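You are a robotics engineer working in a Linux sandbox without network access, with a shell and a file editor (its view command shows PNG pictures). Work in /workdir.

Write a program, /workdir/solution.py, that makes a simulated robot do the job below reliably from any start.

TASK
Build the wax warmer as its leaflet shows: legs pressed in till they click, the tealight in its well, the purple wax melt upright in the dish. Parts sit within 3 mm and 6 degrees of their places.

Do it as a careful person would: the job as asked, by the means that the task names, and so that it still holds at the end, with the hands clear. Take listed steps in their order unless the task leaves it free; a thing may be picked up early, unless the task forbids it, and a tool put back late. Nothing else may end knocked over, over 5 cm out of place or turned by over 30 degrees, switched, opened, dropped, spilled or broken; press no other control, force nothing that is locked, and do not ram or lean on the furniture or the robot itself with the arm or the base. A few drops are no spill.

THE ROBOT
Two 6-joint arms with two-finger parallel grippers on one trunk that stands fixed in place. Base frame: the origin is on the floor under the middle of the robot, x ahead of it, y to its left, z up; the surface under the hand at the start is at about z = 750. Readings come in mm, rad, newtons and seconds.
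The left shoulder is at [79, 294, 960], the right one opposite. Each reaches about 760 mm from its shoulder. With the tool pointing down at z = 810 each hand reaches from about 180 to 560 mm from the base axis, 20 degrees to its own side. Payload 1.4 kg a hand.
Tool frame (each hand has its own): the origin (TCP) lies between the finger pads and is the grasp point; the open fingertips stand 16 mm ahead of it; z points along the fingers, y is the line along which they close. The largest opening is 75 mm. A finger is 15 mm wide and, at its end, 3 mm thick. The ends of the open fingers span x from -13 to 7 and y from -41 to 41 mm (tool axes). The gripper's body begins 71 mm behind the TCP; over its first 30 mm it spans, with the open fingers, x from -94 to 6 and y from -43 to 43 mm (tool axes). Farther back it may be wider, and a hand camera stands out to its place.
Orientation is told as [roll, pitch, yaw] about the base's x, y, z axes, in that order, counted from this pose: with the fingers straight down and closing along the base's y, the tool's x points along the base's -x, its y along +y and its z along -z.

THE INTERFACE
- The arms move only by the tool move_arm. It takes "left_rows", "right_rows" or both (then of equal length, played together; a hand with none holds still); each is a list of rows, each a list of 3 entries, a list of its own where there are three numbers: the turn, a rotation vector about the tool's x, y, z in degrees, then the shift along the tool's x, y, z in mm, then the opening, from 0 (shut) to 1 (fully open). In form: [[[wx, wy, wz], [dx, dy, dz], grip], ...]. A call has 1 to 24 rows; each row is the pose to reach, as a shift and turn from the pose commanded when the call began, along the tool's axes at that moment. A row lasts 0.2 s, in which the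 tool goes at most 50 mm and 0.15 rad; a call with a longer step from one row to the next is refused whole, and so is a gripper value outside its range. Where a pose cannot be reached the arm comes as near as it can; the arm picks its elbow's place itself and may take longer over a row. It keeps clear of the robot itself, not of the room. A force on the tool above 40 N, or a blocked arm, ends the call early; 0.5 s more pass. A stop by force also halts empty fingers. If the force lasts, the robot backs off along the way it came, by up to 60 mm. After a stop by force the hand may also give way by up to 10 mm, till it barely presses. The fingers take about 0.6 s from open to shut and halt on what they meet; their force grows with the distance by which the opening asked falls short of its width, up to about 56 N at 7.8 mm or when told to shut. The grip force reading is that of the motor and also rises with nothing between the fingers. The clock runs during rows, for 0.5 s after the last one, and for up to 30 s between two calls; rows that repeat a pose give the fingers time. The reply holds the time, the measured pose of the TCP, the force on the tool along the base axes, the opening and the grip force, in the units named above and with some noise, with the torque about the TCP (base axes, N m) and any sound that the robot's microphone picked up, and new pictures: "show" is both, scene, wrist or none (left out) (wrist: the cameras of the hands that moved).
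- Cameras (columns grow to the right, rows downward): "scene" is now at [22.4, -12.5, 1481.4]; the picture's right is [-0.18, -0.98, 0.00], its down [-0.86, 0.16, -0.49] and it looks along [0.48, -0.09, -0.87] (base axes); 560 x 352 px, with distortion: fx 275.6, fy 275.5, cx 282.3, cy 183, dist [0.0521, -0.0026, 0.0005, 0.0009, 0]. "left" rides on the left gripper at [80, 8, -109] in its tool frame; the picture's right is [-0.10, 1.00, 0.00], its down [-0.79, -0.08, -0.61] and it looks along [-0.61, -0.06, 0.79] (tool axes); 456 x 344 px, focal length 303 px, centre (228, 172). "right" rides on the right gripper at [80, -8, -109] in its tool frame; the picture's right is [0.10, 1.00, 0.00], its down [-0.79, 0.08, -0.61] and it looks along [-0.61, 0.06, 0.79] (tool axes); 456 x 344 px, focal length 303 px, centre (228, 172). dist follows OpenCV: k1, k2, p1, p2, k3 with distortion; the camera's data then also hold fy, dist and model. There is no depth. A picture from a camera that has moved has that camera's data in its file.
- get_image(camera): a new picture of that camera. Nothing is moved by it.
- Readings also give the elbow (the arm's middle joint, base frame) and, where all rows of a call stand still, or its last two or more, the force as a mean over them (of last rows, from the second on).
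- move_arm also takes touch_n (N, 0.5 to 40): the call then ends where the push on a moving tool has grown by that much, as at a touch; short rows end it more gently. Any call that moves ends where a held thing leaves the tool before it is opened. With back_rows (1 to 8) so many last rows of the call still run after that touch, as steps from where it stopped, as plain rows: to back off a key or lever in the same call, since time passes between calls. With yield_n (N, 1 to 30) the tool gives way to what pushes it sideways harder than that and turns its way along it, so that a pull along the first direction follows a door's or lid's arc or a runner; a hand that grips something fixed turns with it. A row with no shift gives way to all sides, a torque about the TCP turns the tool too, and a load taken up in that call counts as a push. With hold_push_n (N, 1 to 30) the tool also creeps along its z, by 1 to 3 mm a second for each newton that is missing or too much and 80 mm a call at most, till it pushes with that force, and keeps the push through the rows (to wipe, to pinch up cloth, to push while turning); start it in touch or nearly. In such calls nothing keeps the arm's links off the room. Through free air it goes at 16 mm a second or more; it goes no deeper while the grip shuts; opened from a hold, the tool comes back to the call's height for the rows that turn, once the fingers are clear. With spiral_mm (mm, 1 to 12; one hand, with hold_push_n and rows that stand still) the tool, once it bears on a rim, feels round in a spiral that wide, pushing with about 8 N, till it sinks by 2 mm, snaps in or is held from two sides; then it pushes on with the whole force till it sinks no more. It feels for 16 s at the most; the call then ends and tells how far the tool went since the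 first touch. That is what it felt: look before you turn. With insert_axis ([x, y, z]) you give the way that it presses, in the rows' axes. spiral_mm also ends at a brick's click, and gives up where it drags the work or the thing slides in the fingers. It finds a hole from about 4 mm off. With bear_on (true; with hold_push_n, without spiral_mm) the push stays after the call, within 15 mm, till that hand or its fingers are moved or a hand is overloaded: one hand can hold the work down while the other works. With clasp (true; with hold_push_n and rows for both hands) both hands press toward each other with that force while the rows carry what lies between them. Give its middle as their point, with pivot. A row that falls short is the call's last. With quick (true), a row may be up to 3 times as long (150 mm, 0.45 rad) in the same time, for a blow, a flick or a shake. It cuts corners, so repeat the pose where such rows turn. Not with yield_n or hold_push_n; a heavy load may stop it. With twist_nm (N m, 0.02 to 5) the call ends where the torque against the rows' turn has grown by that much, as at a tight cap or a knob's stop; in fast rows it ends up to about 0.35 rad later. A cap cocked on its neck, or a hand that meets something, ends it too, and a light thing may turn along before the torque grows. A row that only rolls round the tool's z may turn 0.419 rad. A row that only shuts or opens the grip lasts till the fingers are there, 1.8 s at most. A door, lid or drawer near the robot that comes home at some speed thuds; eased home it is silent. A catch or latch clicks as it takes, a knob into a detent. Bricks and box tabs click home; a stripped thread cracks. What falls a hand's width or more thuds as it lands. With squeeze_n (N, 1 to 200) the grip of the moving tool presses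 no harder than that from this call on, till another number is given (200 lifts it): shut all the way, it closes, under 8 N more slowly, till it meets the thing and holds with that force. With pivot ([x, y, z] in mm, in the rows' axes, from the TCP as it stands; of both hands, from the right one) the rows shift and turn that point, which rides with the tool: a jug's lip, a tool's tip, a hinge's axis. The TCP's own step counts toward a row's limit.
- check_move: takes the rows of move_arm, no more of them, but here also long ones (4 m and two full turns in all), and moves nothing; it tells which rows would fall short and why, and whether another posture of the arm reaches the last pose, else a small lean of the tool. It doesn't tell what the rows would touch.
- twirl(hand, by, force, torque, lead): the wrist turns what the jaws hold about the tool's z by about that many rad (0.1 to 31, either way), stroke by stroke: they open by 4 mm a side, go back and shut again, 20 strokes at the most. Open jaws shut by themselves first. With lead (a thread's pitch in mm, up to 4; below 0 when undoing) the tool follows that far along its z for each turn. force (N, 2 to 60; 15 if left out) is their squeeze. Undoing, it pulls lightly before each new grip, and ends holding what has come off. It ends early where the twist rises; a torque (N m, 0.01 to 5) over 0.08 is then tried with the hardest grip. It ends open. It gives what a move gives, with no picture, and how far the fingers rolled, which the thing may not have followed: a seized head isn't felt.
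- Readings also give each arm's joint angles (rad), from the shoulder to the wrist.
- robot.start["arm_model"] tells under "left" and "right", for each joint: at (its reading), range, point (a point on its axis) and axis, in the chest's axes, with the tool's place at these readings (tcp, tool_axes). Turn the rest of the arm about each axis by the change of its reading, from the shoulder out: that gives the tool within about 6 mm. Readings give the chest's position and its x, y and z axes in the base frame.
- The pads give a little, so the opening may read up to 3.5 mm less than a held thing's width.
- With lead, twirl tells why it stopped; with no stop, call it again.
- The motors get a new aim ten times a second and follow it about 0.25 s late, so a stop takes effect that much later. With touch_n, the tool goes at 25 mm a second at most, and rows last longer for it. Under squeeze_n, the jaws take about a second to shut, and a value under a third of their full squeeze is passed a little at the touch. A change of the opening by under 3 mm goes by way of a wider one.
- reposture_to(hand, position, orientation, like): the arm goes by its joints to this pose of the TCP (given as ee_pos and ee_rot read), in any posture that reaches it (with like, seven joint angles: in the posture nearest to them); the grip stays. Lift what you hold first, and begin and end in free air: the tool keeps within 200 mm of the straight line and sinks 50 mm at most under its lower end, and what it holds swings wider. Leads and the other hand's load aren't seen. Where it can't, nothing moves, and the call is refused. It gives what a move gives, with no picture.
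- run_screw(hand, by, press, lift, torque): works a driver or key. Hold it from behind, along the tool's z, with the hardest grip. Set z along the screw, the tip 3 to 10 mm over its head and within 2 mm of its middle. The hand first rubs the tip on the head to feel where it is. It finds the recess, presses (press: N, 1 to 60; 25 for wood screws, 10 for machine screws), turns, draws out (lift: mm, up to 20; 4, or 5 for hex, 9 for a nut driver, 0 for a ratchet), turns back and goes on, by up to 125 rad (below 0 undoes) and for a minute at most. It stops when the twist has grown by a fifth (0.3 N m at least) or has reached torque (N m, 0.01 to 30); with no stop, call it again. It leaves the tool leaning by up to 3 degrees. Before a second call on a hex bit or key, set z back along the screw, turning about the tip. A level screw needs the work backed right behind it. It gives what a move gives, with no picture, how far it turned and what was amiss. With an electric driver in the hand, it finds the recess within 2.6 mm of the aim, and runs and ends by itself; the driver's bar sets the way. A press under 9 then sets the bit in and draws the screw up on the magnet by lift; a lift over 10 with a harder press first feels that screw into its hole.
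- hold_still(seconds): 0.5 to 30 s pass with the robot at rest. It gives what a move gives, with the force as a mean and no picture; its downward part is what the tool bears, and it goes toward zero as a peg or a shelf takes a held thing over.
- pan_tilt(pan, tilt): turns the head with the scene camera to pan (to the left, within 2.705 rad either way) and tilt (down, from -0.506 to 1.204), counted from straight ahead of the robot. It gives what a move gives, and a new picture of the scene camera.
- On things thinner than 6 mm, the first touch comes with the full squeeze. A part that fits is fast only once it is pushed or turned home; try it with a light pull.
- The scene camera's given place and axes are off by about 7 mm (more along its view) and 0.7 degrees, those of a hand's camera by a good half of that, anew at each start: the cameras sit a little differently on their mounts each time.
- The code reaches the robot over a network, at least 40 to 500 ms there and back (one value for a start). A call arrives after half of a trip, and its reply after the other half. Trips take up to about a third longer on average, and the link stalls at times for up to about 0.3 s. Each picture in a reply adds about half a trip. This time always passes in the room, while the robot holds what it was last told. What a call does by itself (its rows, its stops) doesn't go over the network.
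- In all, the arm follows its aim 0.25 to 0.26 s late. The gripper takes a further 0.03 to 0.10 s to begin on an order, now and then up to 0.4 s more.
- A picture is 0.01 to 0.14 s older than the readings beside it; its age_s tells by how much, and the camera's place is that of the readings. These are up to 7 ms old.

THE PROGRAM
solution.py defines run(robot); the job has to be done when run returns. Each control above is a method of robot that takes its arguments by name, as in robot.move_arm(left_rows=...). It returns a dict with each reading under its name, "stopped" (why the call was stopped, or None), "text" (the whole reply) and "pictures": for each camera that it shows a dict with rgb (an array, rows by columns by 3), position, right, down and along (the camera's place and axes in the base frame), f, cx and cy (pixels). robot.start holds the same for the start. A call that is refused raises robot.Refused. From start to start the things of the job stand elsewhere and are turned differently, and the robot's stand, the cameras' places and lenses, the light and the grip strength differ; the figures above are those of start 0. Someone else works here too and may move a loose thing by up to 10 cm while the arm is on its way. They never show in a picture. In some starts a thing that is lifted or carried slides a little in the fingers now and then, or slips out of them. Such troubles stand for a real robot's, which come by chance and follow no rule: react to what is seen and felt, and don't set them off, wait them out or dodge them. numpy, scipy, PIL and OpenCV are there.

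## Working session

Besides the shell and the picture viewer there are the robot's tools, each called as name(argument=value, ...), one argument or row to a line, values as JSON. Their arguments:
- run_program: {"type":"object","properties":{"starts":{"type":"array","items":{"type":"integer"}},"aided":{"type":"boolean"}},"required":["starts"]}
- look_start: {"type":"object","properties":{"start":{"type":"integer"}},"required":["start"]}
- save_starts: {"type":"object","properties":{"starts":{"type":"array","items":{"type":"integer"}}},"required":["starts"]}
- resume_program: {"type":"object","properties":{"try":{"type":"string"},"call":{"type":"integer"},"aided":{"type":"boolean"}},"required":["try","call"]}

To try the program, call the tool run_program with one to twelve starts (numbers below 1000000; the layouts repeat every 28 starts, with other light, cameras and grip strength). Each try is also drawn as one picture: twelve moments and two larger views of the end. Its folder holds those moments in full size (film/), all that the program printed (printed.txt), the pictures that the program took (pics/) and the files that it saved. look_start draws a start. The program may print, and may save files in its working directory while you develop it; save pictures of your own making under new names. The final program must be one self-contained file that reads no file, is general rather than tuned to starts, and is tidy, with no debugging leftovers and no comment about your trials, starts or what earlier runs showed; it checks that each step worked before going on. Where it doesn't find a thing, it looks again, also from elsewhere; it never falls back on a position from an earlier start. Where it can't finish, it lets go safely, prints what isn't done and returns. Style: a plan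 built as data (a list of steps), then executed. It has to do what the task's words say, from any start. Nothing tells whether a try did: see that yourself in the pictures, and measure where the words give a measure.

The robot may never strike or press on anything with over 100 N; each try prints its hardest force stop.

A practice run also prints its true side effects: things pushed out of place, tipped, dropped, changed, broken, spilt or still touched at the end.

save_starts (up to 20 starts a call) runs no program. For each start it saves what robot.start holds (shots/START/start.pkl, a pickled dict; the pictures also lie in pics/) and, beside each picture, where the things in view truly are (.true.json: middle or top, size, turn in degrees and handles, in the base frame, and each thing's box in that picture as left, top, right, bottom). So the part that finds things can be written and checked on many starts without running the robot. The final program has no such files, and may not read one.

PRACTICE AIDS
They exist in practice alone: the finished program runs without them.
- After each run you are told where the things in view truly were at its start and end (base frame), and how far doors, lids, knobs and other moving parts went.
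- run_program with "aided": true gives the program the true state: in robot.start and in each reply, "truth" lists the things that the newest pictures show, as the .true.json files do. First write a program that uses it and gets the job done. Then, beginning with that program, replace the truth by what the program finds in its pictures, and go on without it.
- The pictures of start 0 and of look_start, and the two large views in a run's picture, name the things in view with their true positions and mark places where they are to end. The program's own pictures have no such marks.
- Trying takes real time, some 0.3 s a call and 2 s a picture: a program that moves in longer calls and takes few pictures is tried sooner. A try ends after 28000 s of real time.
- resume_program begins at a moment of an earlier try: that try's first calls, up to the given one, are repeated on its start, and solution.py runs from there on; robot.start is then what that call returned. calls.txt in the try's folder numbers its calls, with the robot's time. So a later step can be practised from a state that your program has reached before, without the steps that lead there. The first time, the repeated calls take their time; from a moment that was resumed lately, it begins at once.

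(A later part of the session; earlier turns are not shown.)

```bash
cd /workdir && cat src/e_vision.py src/f_plan.py
```

```text
# ---------------------------------------------------------------- seeing

Outline = namedtuple('Outline', 'pixels normals tints sure curves motion')
RAY_STEPS = np.r_[np.arange(2.5, 30, 2.5), np.arange(30, 330, 4.0)]


def camera_pose(data):
    U, _, V = np.linalg.svd(np.array([data['right'], data['down'], data['along']], float).T)
    return frame(U @ V, data['position'])


def sample(image, pixels):
    flat = (pixels.reshape(len(pixels), -1, 2) - 0.5).astype(np.float32)
    values = cv2.remap(image, flat, None, cv2.INTER_CUBIC, borderMode=cv2.BORDER_REPLICATE)
    return values.reshape(pixels.shape[:-1] + image.shape[2:])


def response(change, level, tints):
    """How well colour changes across edges agree with the expected ones, whatever the light."""
    change = 140 * change / (level + 25)
    signed = (change * tints[:, None]).sum(-1)
    return np.where(tints.any(1)[:, None], signed, np.linalg.norm(change, axis=-1) / 1.7)


def hidden(eye, points, solids, owner=None):
    """Which points have something between them and the eye."""
    rays = points[:, None] + RAY_STEPS[:, None] * unit(eye - points)[:, None]
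    rays = np.where(RAY_STEPS[:, None] < np.linalg.norm(eye - points, axis=1)[:, None, None] - 35, rays, 1e4)
    blocked = np.zeros(len(points), bool)
    for solid in solids:
        if isinstance(solid, Arm):
            blocked |= (solid.distance(rays) < 1.5).any(1)
        elif solid.distance(rays[::4, ::4]).min() < 40:
            blocked |= (solid.distance(rays) < (-0.3 if solid is owner else 0.3)).any(1)
    return blocked


class Picture:
    """One picture, and the fitting of shapes to it."""

    def __init__(self, data, camera, solids):
        self.camera, self.belief, self.solids = camera, camera.belief, solids
        self.focal, self.centre = data['f'], np.array([data['cx'], data['cy']], float)
        rgb = np.ascontiguousarray(data['rgb'])
        if 'dist' in data:
            K = np.array([[data['f'], 0, data['cx']], [0, data.get('fy', data['f']), data['cy']], [0, 0, 1]])
            square = np.array([[data['f'], 0, data['cx']], [0, data['f'], data['cy']], [0, 0, 1]])
            rgb = cv2.undistort(rgb, K, np.array(data['dist'], float), None, square)
        self.image = rgb.astype(np.float32)
        self.blurred = cv2.GaussianBlur(self.image, (0, 0), 1.3)
        self.size = np.array(rgb.shape[1::-1])
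        self.random = np.random.default_rng(0)
        self.table_colour = None

    def project(self, points):
        """Pixels of points in the room, and whether they lie in the picture."""
        X = apply(invert(self.camera.pose()), points)
        pixels = self.focal * X[..., :2] / np.maximum(X[..., 2:], 1) + self.centre
        return pixels, (X[..., 2] > 40) & ((pixels > 4) & (pixels < self.size - 4)).all(-1)

    # outlines

    def outline(self, body, edges=None, spin=0.0, solids=None):
        """The visible edge points of a body, and how a twist of the body would move them."""
        T, camera = body.pose() @ frame(rz(spin)), self.camera.pose()
        eye = apply(invert(T), camera[:3, 3])
        edges = edges or body.edges(eye)
        traces = [edge.trace(eye, self.focal / np.linalg.norm(eye)) for edge in edges]
        curves = np.repeat(np.arange(len(edges)), [len(trace[0]) for trace in traces])
        points, tangents, inward = (np.vstack(part) for part in zip(*traces))
        points = apply(T, points)
        pixels, keep = self.project(points)
        keep &= points[:, 2] > TABLE + 2.5
        if keep.any() and not isinstance(body, Arm):
            keep[keep] = ~hidden(camera[:3, 3], points[keep], self.solids if solids is None else solids, body)
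        points, pixels, curves = points[keep], pixels[keep], curves[keep]
        depth = (points - camera[:3, 3]) @ camera[:3, 2]
        slopes = (self.focal * camera[:3, :2].T - (pixels - self.centre)[:, :, None] * camera[:3, 2])
        slopes /= depth[:, None, None]
        along, inside = (np.einsum('nij,nj->ni', slopes, v[keep] @ T[:3, :3].T) for v in (tangents, inward))
        normals = unit(along[:, ::-1] * [1, -1])
        normals *= np.sign((normals * inside).sum(1, keepdims=True))
        motion = np.concatenate([np.cross(points[:, None], slopes), slopes], 2)
        tints, sure = np.array([edge.tint for edge in edges], float), np.array([not edge.faint for edge in edges])
        return Outline(pixels, normals, tints[curves], sure[curves], curves, motion)

    def agreement(self, outline, shifts):
        """For each of some ways to shift the edge points, how much of the outline the picture shows there."""
        at, across = outline.pixels[:, None] + shifts, 2 * outline.normals[:, None]
        inside, outside = sample(self.blurred, at + across), sample(self.blurred, at - across)
        strength = np.maximum(response(inside - outside, (inside + outside) / 2, outline.tints), 0)
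        return np.average(strength / (strength + 14), 0, 0.3 + outline.sure)

    def best_shift(self, outline, spread):
        """Search the poses that the belief allows for the one which the picture shows."""
        values, vectors = np.linalg.eigh(spread)
        moves = outline.motion @ (vectors * np.sqrt(np.maximum(values, 0)))
        sway, best, scale = np.sqrt(np.square(moves).sum((1, 2)).mean()), np.zeros(6), 1.5
        while sway * scale > 2:
            trials = best + scale * self.random.standard_normal((int(np.clip(5 * (sway * scale) ** 2, 200, 4000)), 6))
            trials[0] = best
            score = self.agreement(outline, (moves @ trials.T).transpose(0, 2, 1))
            best, scale = trials[(score - 0.002 * np.square(trials).sum(1)).argmax()], scale / 3.5
        return moves @ best

    def find_edges(self, outline, pixels, reach):
        """Distance from each point to the edge nearest along its normal, and whether there is one."""
        steps = np.arange(-reach - 1.5, reach + 1.6, 0.5)
        normals = outline.normals[:, None]
        at = pixels[:, None] + steps[:, None] * normals
        profile = sum(sample(self.image, at + side * normals[..., ::-1] * [1, -1]) for side in (-0.8, 0, 0.8)) / 3
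        slope = response(profile[:, 4:] - profile[:, :-4], profile.mean(1, keepdims=True), outline.tints)
        steps = steps[3:-3]
        before, here, after = slope[:, :-2], slope[:, 1:-1], slope[:, 2:]
        peaks = np.where((here >= after) & (here > before), here * np.exp(-0.5 * (steps / reach) ** 2), 0)
        best = np.arange(len(peaks)), peaks.argmax(1)
        bend = np.minimum(before[best] - 2 * here[best] + after[best], -1e-6)
        return steps[best[1]] + np.clip(0.25 * (before[best] - after[best]) / bend, -0.25, 0.25), peaks[best] > 6

    def fit(self, body, search=True):
        """Correct the belief by a body's outline, if that fits.

        Returns how much speaks for it: less than 0 if it does not fit, 0 if too little of it is in view.
        """
        belief, prior = self.belief, self.belief.mean.copy()
        rounds = [(4, 1.0 * search), (2.5, 0), (2, 0)]        # reach in pixels, share of the doubt that is searched
        while rounds:
            (reach, doubt), outline = rounds.pop(0), self.outline(body)
            if len(outline.pixels) < 9:
                belief.mean = prior
                return 0.0
            J = body.jacobian() - self.camera.jacobian()
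            spread = J @ belief.cov @ J.T
            shift = self.best_shift(outline, doubt * spread)
            if doubt == 1 and abs(shift).max() > 15:
                rounds.insert(0, (4, 0.04))
            offsets, found = self.find_edges(outline, outline.pixels + shift, reach)
            H = np.einsum('ni,nij->nj', outline.normals, outline.motion)
            measured = offsets + (shift * outline.normals).sum(1) + H @ J @ (belief.mean - prior)
            same = outline.curves[:, None] == np.unique(outline.curves)
            trust = found * np.minimum(1, 16 / (same @ same.sum(0))) / 0.45 ** 2
            misses = offsets
            for scale in (reach / 2, reach / 3, reach / 4):
                weights = trust / (1 + (misses / scale) ** 2) ** 2
                shared = weights[:, None] * same          # each curve may be off as a whole by a part of a pixel
                W = np.diag(weights) - shared / (shared.sum(0) + 1 / 0.35 ** 2) @ shared.T
                gain = np.linalg.solve(np.eye(6) + H.T @ W @ H @ spread, H.T @ W)
                pull = gain @ measured
                misses = measured - H @ spread @ pull
            belief.mean = prior + belief.cov @ J.T @ pull
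        close = abs(misses) < np.maximum(1.1, 0.8 * np.linalg.norm(outline.motion[:, 0, 3:], axis=1))
        telling = outline.sure.sum() >= 9
        merit = (outline.sure | ~telling) / np.sqrt(same @ same.sum(0)) @ ((found & close) - 0.55)
        if merit <= 0 or pull @ spread @ pull > max(30, 5 * merit):
            belief.mean = prior
            return np.clip(merit, -2, -0.5) * telling
        cov = belief.cov - belief.cov @ J.T @ gain @ H @ J @ belief.cov
        belief.cov = (cov + cov.T) / 2
        return merit

    def fit_spin(self, body):
        """Turn a thing with three holes until they lie where the picture has them."""
        holes, spins = [edge for edge in body.shape.edges if edge.keyed], np.arange(-60, 60, 2) * DEG
        scores = np.zeros(len(spins))
        for i, spin in enumerate(spins):
            outline = self.outline(body, holes, spin, [s for s in self.solids if isinstance(s, Arm)])
            if len(outline.pixels) >= 16:
                scores[i] = self.agreement(outline, np.zeros((1, 1, 2)))[0]
        best = scores.argmax()
        rival = scores[abs(wrap(spins - spins[best], 120 * DEG)) > 14 * DEG].max()
        if scores[best] > 0.3 and scores[best] > 1.4 * rival:
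            body.attach(body.parent)
            body.local = body.local @ frame(rz(spins[best]))
            turn = np.eye(Belief.SIZE)
            turn[body.at, body.at] = adjoint(frame(rz(-spins[best])))
            self.belief.cov = turn @ self.belief.cov @ turn.T
            self.belief.reset(slice(body.at.start + 2, body.at.start + 3), [3 * DEG])
            self.fit(body)

    def track(self, body, search=True):
        fits = self.fit(body, search) > 0
        if fits and not body.spin_known():
            self.fit_spin(body)
        return fits

    # searching the table

    def colours(self, points):
        """log(R/G), log(B/G) and log(G) at points in the room; not a number where they are out of view."""
        pixels, inside = self.project(points)
        r, g, b = np.moveaxis(np.log(np.maximum(sample(self.image, pixels), 0) + 6), -1, 0)
        return np.where(inside[..., None], np.stack([r - g, b - g, g], -1), np.nan)

    def wall_behind(self, leaflet):
        """How far behind the leaflet's middle the wall stands: a dark line runs along it, just above its foot."""
        gaps = np.arange(104, 220, 2.0)
        grid = leaflet + np.stack(np.meshgrid(gaps, np.arange(240, 700, 5), [0], indexing='ij'), -1)[:, :, 0]
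        return gaps[np.median(np.nan_to_num(self.colours(grid)[..., 2], nan=9.0), 1).argmin()] - 11

    def covered(self, bodies, points):
        """Which points lie behind some of the given bodies."""
        cover = np.zeros(self.image.shape[:2], np.float32)
        for body in bodies:
            across, up = np.linspace(-1, 1, 61) * (body.shape.radius + 3), np.linspace(0, body.shape.height, 12)
            grid = np.stack(np.meshgrid(across, across, up), -1)
            corners = self.project(apply(body.pose(), grid[body.shape.distance(grid) < 4]))[0]
            cv2.fillConvexPoly(cover, cv2.convexHull(np.int32(np.clip(corners, -2000, 2000))), 1.0)
        return sample(cover, self.project(points)[0]) > 0.3

    def search(self, mark, area, alike=(), alone=True):
        """The few places in an area where a coloured patch fits best, each with how well, from 0 to 1.

        Known things of `alike` colour are left out; a patch that is `alone` has bare table round it.
        """
        cell = 3.0
        x, y = np.meshgrid(np.arange(100, 850, cell), np.arange(-800, 650, cell), indexing='ij')
        points = np.stack([x, y, np.full(x.shape, TABLE + mark.height)], -1)
        colours = self.colours(points)
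        if self.table_colour is None:
            middle = colours[(abs(x - 450) < 190) & (abs(y + 30) < 300) & (colours[..., 2] > 4.4)]
            self.table_colour = np.median(middle, 0) if len(middle) > 500 else np.array([0.06, -0.2, 5.1])
        colours = np.nan_to_num(colours - self.table_colour, nan=9.0)

        def share(name):
            low, high = np.array(COLOURS[name]).T
            inside = np.minimum(colours - low, high - colours) / [0.04, 0.05, 0.2]
            return np.clip(inside.min(-1) + 0.5, 0, 1).astype(np.float32)

        table = share('table')
        own = share(mark.colour) if mark.colour else (1 - table) * (colours[..., 2] < 9)
        covered = self.covered(alike, points)
        outside = ((points < area[0]) | (points > area[1]))[..., :2].any(-1)
        own[covered | (outside & bool(mark.colour))] = 0
        table[covered] = 0.5
        scores = []
        grid = np.stack(np.meshgrid(*[np.arange(-85, 86) * cell] * 2, [0], indexing='ij'), -1)[:, :, 0]
        for heading in mark.headings:
            u, v, _ = np.moveaxis(grid @ rz(heading), -1, 0)
            patch = mark.patch(u, v)
            gap = cv2.distanceTransform(np.uint8(~patch), cv2.DIST_L2, 5) * cell
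            around = (gap > 8) & (gap < 22) & (u < mark.back)
            window = np.ix_(*[abs(grid[..., i]).max(1 - i) <= abs(grid[gap < 22, i]).max() for i in (0, 1)])

            def mean(values, kernel):
                return cv2.filter2D(values, -1, np.float32(kernel[window] / kernel.sum()))

            bare = np.minimum(mean(table, around) / 0.35, 1) if alone else 1
            scores.append(mean(own, patch) * (1 - mean(own, around)) * bare)
        scores, places = np.array(scores) * ~outside, []
        for _ in range(3):
            heading, *at = np.unravel_index(scores.argmax(), scores.shape)
            place = np.r_[points[tuple(at)][:2], TABLE]
            places.append((scores.max(), frame(rz(mark.headings[heading]), place)))
            scores[:, np.hypot(x - place[0], y - place[1]) < 50] = 0
        return places


def weigh(pictures, body, guesses):
    """Keep that guess about a body which the pictures bear out best, and return how much speaks for it.

    `guesses` changes the belief for one guess after the other, and yields a head start for each.
    """
    before, best = body.save(), (-np.inf, 0.0, None)
    for favour in guesses:
        merit = sum(picture.fit(body) for picture in pictures)
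        if merit + favour > best[0]:
            best = (merit + favour, merit, body.save())
        body.restore(before)
    if best[1] > 0:
        body.restore(best[2])
    return best[1]


def shifts(body):
    """Guesses that a body is where it is believed, or has shifted a little in the fingers or on its support."""
    yield 1.0
    if isinstance(body.parent, Arm):
        swing = 0.1 if body.shape.grip.offset else 0.015
        for slide in np.arange(0, 0.4 * body.shape.height, 7):
            body.nudge(-slide * UP)
            body.loosen([0.015, 0.12, swing, 1.2, 0.2, 4], body.parent.grip_axes())
            yield -0.5
    else:
        turns = body.shape.keyed or body.shape is BLOCK or tilt_of(body.pose()) > 0.5
        sigma = [0.1, 0.1, 0, 4, 4, 4] if body.parent else [0, 0, 0.2 * turns, 10, 10, 0]
        body.loosen(sigma, frame(position=body.middle()))
        yield 0.0


# ---------------------------------------------------------------- choosing poses and ways

TIP_CORNERS = np.array([[6.3, 0, 16], [-8.3, 0, 16]])
STRETCHED = 0.95                                     # below this the elbow follows small moves poorly
SPINS = np.array([frame(rz(spin * DEG)) for spin in range(0, 360, 10)])


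def heading_of(T):
    return np.arctan2(-T[0, 1], T[1, 1])


def hold_poses(grip):
    """Poses of the tool in the axes of a part that it grips, by kind and by spin; and the pitch of each kind."""
    poses, pitches = [], []
    for pitch, tips, side in product(np.arange(-175, 181, 5), grip.tips, (1, -1) if grip.offset else (1,)):
        R = ry(pitch * DEG) @ TOOL_DOWN
        height = tips - ((TIP_CORNERS - ANCHOR) @ R[2]).min() if abs(pitch) <= 65 else grip.waist
        poses.append(frame(R, [0, side * grip.offset, height] - R @ ANCHOR))
        pitches.append(pitch)
    return SPINS @ np.array(poses)[:, None], np.array(pitches)


def opening_for(shape, T):
    """How far to open the fingers for a part at T: less between the walls of the dish, or for one on its side."""
    if shape is MELT and T[2, 3] > TABLE + 60:
        return shape.grip.width + 6
    return shape.grip.opening if tilt_of(T) < 0.8 else min(shape.grip.width + 16, FULL_OPENING)


def above(arm, T, height):
    """Joint angles with the tool that much higher, leaning forward where it must."""
    heading = arm.heading_to(T[:3, 3])
    for lean in np.arange(0, 50, 4) * DEG:
        R = rz(heading) @ ry(-lean) @ rz(-heading) @ T[:3, :3]
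        q = arm.inverse(frame(R, T[:3, 3] + height * UP), 0.05)
        if q is not None and q[2] > STRETCHED - 0.2:
            return q
    return None


def tucked(arm, q):
    return np.r_[q[0], arm.park[1:]]


def strain(q):
    """How awkward a posture is."""
    margin = min((q - LOWEST).min(), (HIGHEST - q).min())
    return 12 * abs(q[4] - np.pi / 2) + 5 * abs(q[5]) + 150 * max(0.2 - margin, 0) + 400 * max(STRETCHED - q[2], 0)


class Room:
    """What one arm has to keep clear of, as believed now."""

    def __init__(self, arm, other, things, corner):
        self.arm, self.other, self.corner = arm, other.spheres(other.joints(), other.width)[:2], corner
        self.things = [(thing, invert(thing.pose())) for thing in things if thing is not arm.held]
        self.load = apply(arm.held.relative(), arm.held.shape.hull) if arm.held else np.zeros((0, 3))
        self.apart = 38 + min(15 * (arm.snags + other.snags), 30)

    def gaps(self, centres, radii, but=None):
        """For each sphere, its gap to the nearest thing other than `but`."""
        p = centres - self.corner
        table, wall = p[:, 2], -p[:, 0]
        next_table = np.minimum(np.maximum(720 - p[:, 1], p[:, 2] - 130), easel(p - [-200, 985, 0]))
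        other = (np.linalg.norm(centres[:, None] - self.other[0], axis=2) - self.other[1]).min(1) - self.apart
        things = [thing.shape.distance(apply(T, centres)) for thing, T in self.things if thing is not but]
        return np.min([table, wall, next_table, other, *things], 0) - radii - self.arm.berth

    def clearance(self, q, width):
        """The least gap of the arm and its load to anything."""
        centres, radii, _ = self.arm.spheres(q, width)
        load = apply(self.arm.forward(q), self.load)
        gap = self.gaps(np.vstack([centres, load]), np.r_[radii, np.zeros(len(load))]).min()
        return min(gap, self.arm.trunk_gap(q, width) + 10)

    def grip_gaps(self, q, width, part):
        """The least gaps of the arm and of its fingertips to anything but the part that they are at."""
        centres, radii, tips = self.arm.spheres(q, width)
        gaps = self.gaps(centres, radii, part)
        return min(gaps[~tips].min(), self.arm.trunk_gap(q, width)), gaps[tips].min()

    def route(self, goal):
        """The shortest of some ways to a posture that keeps clear of everything, or None. A load is kept low."""
        arm, start, width = self.arm, self.arm.joints(), max(self.arm.width, 10)
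        ends = [(arm.forward(q)[:3, 3], self.clearance(q, width)) for q in (start, goal)]
        checked = {}

        def exits(q):
            lifts = [lift for lift in (above(arm, arm.forward(q), h) for h in (50, 110, 170)) if lift is not None]
            tuck = tucked(arm, q)
            return [[q], *([q, lift] for lift in lifts), [q, tuck], *([q, lift, tuck] for lift in lifts[1:2])]

        def spare(a, b):
            key = a.tobytes() + b.tobytes()
            if key not in checked:
                checked[key] = min(self.clearance(q, width) - min(30, *(
                    gap - 3 + 0.25 * np.linalg.norm(arm.forward(q)[:3, 3] - end) for end, gap in ends))
                    for q in np.linspace(a, b, int(abs(b - a).max() / 0.05) + 2))
            return checked[key]

        def length(route):
            height = max(arm.forward(q)[2, 3] for q in route) if arm.held else 0
            return np.linalg.norm(np.diff(route, axis=0) * [2, 2, 2, 1, 1, 0.5], axis=1).sum() + 0.015 * height

        routes, best = [], (-np.inf, None)
        for out, back in product(exits(start), exits(goal)):
            bends = [[np.r_[a[-1][0], b[-1][1:]]] for a, b in ((out, back), (back, out)) if arm.held]
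            routes += [out + bend + back[::-1] for bend in [[], *bends]]
        for route in sorted(routes, key=length):
            least = min(spare(a, b) for a, b in zip(route, route[1:]))
            if least > best[0]:
                best = (least, route)
            if least >= 0:
                break
        return best[1][1:] if best[0] > -15 else None

    def pose_cost(self, part, hand, width, slack):
        """What speaks against a pose of the hand at a part. The tips may lack `slack` of room."""
        q = self.arm.inverse(hand, 0.07)
        if q is None or q[2] < STRETCHED - 0.3 or self.arm.inverse(raised(hand, 35), 0.04) is None:
            return np.inf
        gap, tip_gap = self.grip_gaps(q, width, part)
        if gap < 6 or tip_gap < -slack:
            return np.inf
        for height in (35, 85):
            lifted = above(self.arm, hand, height)
            gap = -1 if lifted is None else min(gap, *self.grip_gaps(lifted, width, part))
        return strain(q) + 600 / min(gap, 25) + 4 * max(8 - tip_gap, 0) if gap > 2 else np.inf

    def hold_costs(self, part, hands, width, slack):
        """The same for some poses to hold it in: the fingers point downward and close nearly level."""
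        costs = np.full(hands.shape[:-2], np.inf)
        for index in zip(*np.nonzero((hands[..., 2, 2] < -0.41) & (abs(hands[..., 2, 1]) < 0.38))):
            costs[index] = self.pose_cost(part, hands[index], width, slack) + 100 * abs(hands[index][2, 1])
        return costs

    def vantage(self, target, heading, pitch, distance, solids, must_see):
        """The way to a free posture near the wished one from which the hand's camera sees a point, or None."""
        arm, mount = self.arm, self.arm.camera.relative()
        choices = []
        for turn, tilt, further in product(np.arange(-90, 91, 10), (-20, -10, 0, 10, 20), (0, 40, 90, 150)):
            R = rz(heading + turn * DEG) @ ry(pitch + tilt * DEG) @ TOOL_DOWN
            T = frame(R, target - R @ apply(mount, unit(np.array([0, -0.23, 1])) * (distance + further)))
            q = arm.inverse(T, 0.08)
            gap = 0 if q is None else self.clearance(q, FULL_OPENING)
            if gap > 18:
                cost = 0.5 * abs(turn) + 0.8 * abs(tilt) + 0.25 * further + strain(q) + 1.5 * max(40 - gap, 0)
                if len(must_see):
                    cost += 70 * hidden(apply(T, mount[:3, 3]), np.array(must_see), solids).mean()
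                choices.append((cost, q))
        postures = [q for _, q in sorted(choices, key=lambda choice: choice[0])]
        while postures:
            route = self.route(postures[0])
            if route:
                return route
            postures = [q for q in postures if abs(q - postures[0]).max() > 0.45]
        return None
```

```bash
cd /workdir && cat src/g_scene.py
```

```text
# ---------------------------------------------------------------- the things on the table

SLOTS = [frame(position=(0, y, 11)) for y in (-50, 0, 50)]           # of the legs, in their block
FAINT_MATCH, SURE_MATCH = 1.7, 3.5


class Scene:
    """The things on the table, and the ways to find them."""

    def __init__(self, robot):
        self.belief = belief = Belief()
        self.link = Link(robot, belief)
        self.arms = self.link.arms
        self.head = Body(belief, None, None, np.eye(4), [0.01, 0.01, 0.01, 6, 6, 8])
        self.ahead = self.gaze = tuple(robot.start['head pan, tilt'])
        self.untouched = [Body(belief, shape) for shape in (LEAFLET, BASE, BLOCK, RING, DISH, TEALIGHT, MELT)]
        self.leaflet, self.base, self.block, self.ring, self.dish, self.tealight, self.melt = self.untouched
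        self.legs = [Body(belief, LEG, self.block, slot, [0.012, 0.012, 0, 1, 1, 0.4]) for slot in SLOTS]
        self.rest = Body(belief, REST, self.ring, frame(position=(0, 0, -14)))
        self.bodies = self.untouched + self.legs + [self.rest]
        self.wall_gap, self.in_doubt = 97.0, False

    def things(self):
        return [thing for thing in self.bodies if thing.known]

    def other(self, arm):
        return self.arms[1 - self.arms.index(arm)]

    def room(self, arm):
        return Room(arm, self.other(arm), self.things(), self.corner())

    def corner(self):
        """The foot of the wall behind the leaflet; it is taken to be nearer once an arm has touched something."""
        if not self.leaflet.known:
            return np.array([2000, 0, TABLE])
        return self.leaflet.pose()[:3, 3] + [self.wall_gap - min(15 * sum(arm.bumps for arm in self.arms), 30), 0, 0]

    def table(self, beyond=30):
        """The corners of the table inside its wooden border, with a strip beyond the wall for what stands tall."""
        if not self.leaflet.known:
            return np.array([[0, -1000, 0], [1000, 1000, 0]])
        return self.corner() + [[-378, -230, 0], [beyond, 715, 0]]

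    def edge_gap(self, points):
        """How far inside the table's edges some points lie, at the least."""
        low, high = self.table(0) + [[-17, -15, 0], [11, 20, 0]]
        return np.minimum(points - low, high - points)[..., :2].min()

    def disturb(self, part):
        """The part is no longer as it was laid out."""
        if part in self.untouched:
            self.untouched.remove(part)
        if self.rest.parent is part:
            self.rest.attach(None)

    # moving about

    def rise(self, arm, height):
        """Take a hand straight up, as far as it goes."""
        lifts = [above(arm, arm.pose(), share * height) for share in (0.25, 0.5, 1)]
        arm.fly([q for q in lifts if q is not None] or [arm.joints()], 15.0)

    def travel(self, arm, goal):
        if goal is None:
            raise Mishap(f'the {arm.side} hand cannot reach that far')
        if abs(goal - arm.joints()).max() > 0.06:
            route = self.room(arm).route(goal)
            if not route:
                raise Mishap(f'the {arm.side} arm has no free way')
            arm.fly(route, 25.0 if arm.held else 38.0)

    def park(self):
        """Take both arms out of the view; one may have to wait for the other."""
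        first, second = sorted(self.arms, key=lambda arm: arm.held is not None)
        for turn, arm in enumerate((first, second, first)):
            try:
                if abs(arm.park - arm.joints()).max() > 0.2:
                    self.travel(arm, tucked(arm, arm.joints()))
                    self.travel(arm, arm.park)
            except Mishap:
                if turn:
                    raise

    def face(self, arm, target, turn=0, pitch=-20, distance=220, must_see=()):
        """Bring a hand's camera to where it sees a point, if it can."""
        solids = [thing for thing in self.things() if not isinstance(thing.parent, Arm)]
        if arm.grip < 1:
            arm.set_opening(FULL_OPENING)
        route = self.room(arm).vantage(target, arm.heading_to(target) + turn, pitch * DEG, distance, solids, must_see)
        if route:
            arm.fly(route)
        return bool(route)

    # looking

    def picture(self, arm=None):
        name = arm.side if arm else 'scene'
        data = self.link.call('get_image', camera=name)['pictures'][name]
        if not arm:
            self.head.local = camera_pose(data)
        return Picture(data, arm.camera if arm else self.head, self.things() + self.arms)

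    def look(self, arms, focus=()):
        """Correct the belief by the hands' pictures. Returns them, and the things in `focus` that were missed."""
        self.link.call('hold_still', seconds=0.5)
        pictures = [self.picture(arm) for arm in arms]
        missed = [thing for thing in focus if weigh(pictures, thing, shifts(thing)) <= 0]
        for picture, thing in product(pictures, self.things()):
            if thing in focus and thing not in missed and not thing.spin_known():
                picture.fit_spin(thing)
            elif thing not in focus and thing not in (self.leaflet, self.rest):
                picture.track(thing)
        return pictures, missed

    def views(self):
        """Pictures of the table: straight ahead first, then from elsewhere."""
        for turn, nod in ((0, 0), (0.35, 0.1), (-0.35, 0.1), (0, -0.15)):
            self.park()
            gaze = (self.ahead[0] + turn, min(self.ahead[1] + nod, 1.2))
            if gaze != self.gaze:
                self.link.call('pan_tilt', pan=gaze[0], tilt=gaze[1])
                self.head.loosen([0.003, 0.003, 0.003, 1, 1, 1])
                self.gaze = gaze
            yield self.picture()
        for arm, swing in product([arm for arm in self.arms if not arm.held], (0.0, 0.5)):
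            self.park()
            self.travel(arm, np.r_[swing, arm.park[1:]])
            yield self.picture(arm)

    def survey(self, needed):
        """Find the things that are laid out, or see that they are still where they were."""
        missing, self.in_doubt = self.untouched, False
        for picture in self.views():
            missing = [thing for thing in missing if not self.locate(picture, thing)]
            if not any(thing in missing for thing in needed):
                return
        raise Mishap('cannot find the ' + ', the '.join(t.shape.name for t in needed if t in missing))

    def alike(self, thing):
        """The other known things that could be taken for this one by their colour."""
        warm = (BLOCK, REST, LEG, TEALIGHT)
        return [other for other in self.things() if thing not in (other, other.parent)
                and (other is self.leaflet or (thing.shape in warm and other.shape in warm))]

    def locate(self, picture, thing):
        """Find a standing thing in a picture of the table; the leaflet comes first."""
        if thing.known and (thing is self.leaflet or picture.fit(thing) > 0):
            return True
        if not (self.leaflet.known or thing is self.leaflet):
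            return False
        score, T = picture.search(thing.shape.mark, self.table(), self.alike(thing))[0]
        if score < 0.4:
            return False
        if thing.known:
            if np.linalg.norm((T - thing.pose())[:2, 3]) < 10:
                return True
            if thing.shape.keyed:
                T[:3, :3] = rz(yaw_of(thing.pose()))
            elif (T[:3, 0] @ thing.pose()[:3, 0]) < 0:
                T = T @ frame(rz(np.pi))
        spin = 1.0 if thing.shape.keyed else 0.06 if len(thing.shape.mark.headings) > 1 else 0
        sigma = [0.002, 0.002, spin, 15, 15, 6 if thing is self.ring and thing.known else 0.3]
        thing.put(None, raised(T, 14 * (thing is self.ring)), sigma)
        picture.solids = self.things() + self.arms
        picture.track(thing, search=False)
        if thing is self.leaflet:
            self.wall_gap = picture.wall_behind(thing.pose()[:3, 3])
        return True

    def calibrate(self):
        """Learn each arm's errors from views of the base."""
        for arm in self.arms:
            for turn, pitch, distance in ((0, -15, 300), (30, -35, 260), (-30, -20, 240)):
                if self.face(arm, self.base.middle(), turn * DEG, pitch, distance) and self.look([arm], [self.base])[1]:
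                    self.belief.reset(arm.offset, 1.6 * OFFSETS)
                    raise Mishap(f'the {arm.side} hand does not see the base')
                arm.berth = 0.0
            self.park()

    def inspect(self, thing):
        """Look at a thing with three holes from close by until it is known how they lie."""
        target = apply(thing.pose(), thing.shape.height * UP)
        arms = sorted(self.arms, key=lambda arm: abs(np.linalg.norm(target - arm.shoulder) - 420))
        for distance, arm in product((220, 190), arms):
            if not thing.spin_known() and not arm.held and self.face(arm, target, 0, -12, distance):
                if self.look([arm], [thing])[1]:
                    raise Mishap(f'the {thing.shape.name} is not where it was')
                self.park()
        if not thing.spin_known():
            raise Mishap(f'cannot see the holes of the {thing.shape.name}')

    # a part that has gone astray

    def find(self, part, homes):
        """Search for a part, in its homes (support, pose), where it was left and wherever it shows, and see how it lies."""
        spots, tried, last = [support.pose() @ seat for support, seat in homes], [], part.middle()
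        if last[2] < TABLE + 35:
            spots.append(frame(rz(bearing_of(part.pose())), last))
        for picture in self.views():
            spots += self.sightings(picture, part)
            best = (FAINT_MATCH, None)
            for spot in sorted(spots, key=lambda spot: np.linalg.norm(spot[:2, 3] - last[:2])):
                if part.lost and all(np.linalg.norm(spot - old) > 12 for old in tried):
                    tried.append(spot)
                    merit = self.identify(part, spot, homes)
                    part.lost, best = merit <= SURE_MATCH, max(best, (merit, spot), key=lambda match: match[0])
            if part.lost and best[1] is not None:
                part.lost = self.identify(part, best[1], homes) <= FAINT_MATCH
            if not part.lost:
                return self.park()
        raise Mishap(f'cannot find the {part.shape.name}')

    def sightings(self, picture, part):
        """Where the part's colour or something unknown shows, on the table or on what the line of sight meets first."""
        mark, things = part.shape.mark, self.things()
        places = [T for score, T in picture.search(mark, self.table(120), self.alike(part), alone=False) if score > 0.25]
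        places += [T for score, T in picture.search(mark._replace(colour=None), self.table(-25), things) if score > 0.3]
        spots = []
        for T in places[:4]:
            point = T[:3, 3] + mark.height * UP
            ray = point + np.arange(160, -1, -2)[:, None] * unit(picture.camera.pose()[:3, 3] - point)
            met = np.min([thing.distance(ray) for thing in things if thing.shape is not LEG], 0) < 5
            point = ray[met.argmax()] if met.any() else point
            if point[0] < self.corner()[0] + 10:
                spots.append(frame(T[:3, :3], point))
        return spots

    def identify(self, part, spot, homes):
        """Look at a spot from close by. Returns how much speaks for the part being there."""
        point = spot[:3, 3]
        self.park()
        arms = sorted(self.arms, key=lambda arm: np.linalg.norm(point - arm.shoulder))
        arms = [arm for arm in arms if self.face(arm, point, must_see=[point + 10 * UP])]
        pictures, others = self.look(arms)[0], self.things()
        for picture in pictures:
            picture.solids.append(part)
        merit = weigh(pictures, part, self.guesses(part, spot, homes))
        middle = part.middle()
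        free = min(self.edge_gap(middle), *(thing.distance(middle) for thing in others if thing is not self.rest)) > 1
        return merit * (free and np.linalg.norm((middle - point)[:2]) < 60)

    def guesses(self, part, spot, homes):
        """The ways in which a part may lie near a spot: at home, flat on the table, or leaning on something."""
        shape, point = part.shape, spot[:3, 3]
        spin = [0, 0, 1.0 * shape.keyed, 0, 0, 0]
        for support, seat in homes:
            if np.linalg.norm((support.pose() @ seat - spot)[:2, 3]) < 70:
                part.put(support, raised(seat, 2), np.add(spin, [0.05, 0.05, 0, 2, 2, 3]), lost=True)
                yield 1.0
        turns = 2 if shape is LEG else 10
        for (rest, height), lean, turn in product(shape.rests, (None, 0, 18, -18), range(turns)):
            tilt = rest + (lean or 0)
            if 0 <= tilt <= 180 and (tilt % 180 or not turn) and (not lean or shape is LEG or rest == 0):
                middle = np.r_[point[:2], TABLE + height] if lean is None else point
                part.put(None, shape.lying(yaw_of(spot) + 2 * np.pi * turn / turns, tilt, middle), spin, lost=True)
                heading = 0.5 * turns ** 0.5 / 7 * bool(tilt % 180)
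                sigma = [0.005, 0.005, heading, 9, 9, 0.3] if lean is None else [0.12, 0.12, heading, 9, 9, 9]
                part.loosen(sigma, frame(position=middle))
                yield 1.0 if lean is None else 0.0
```

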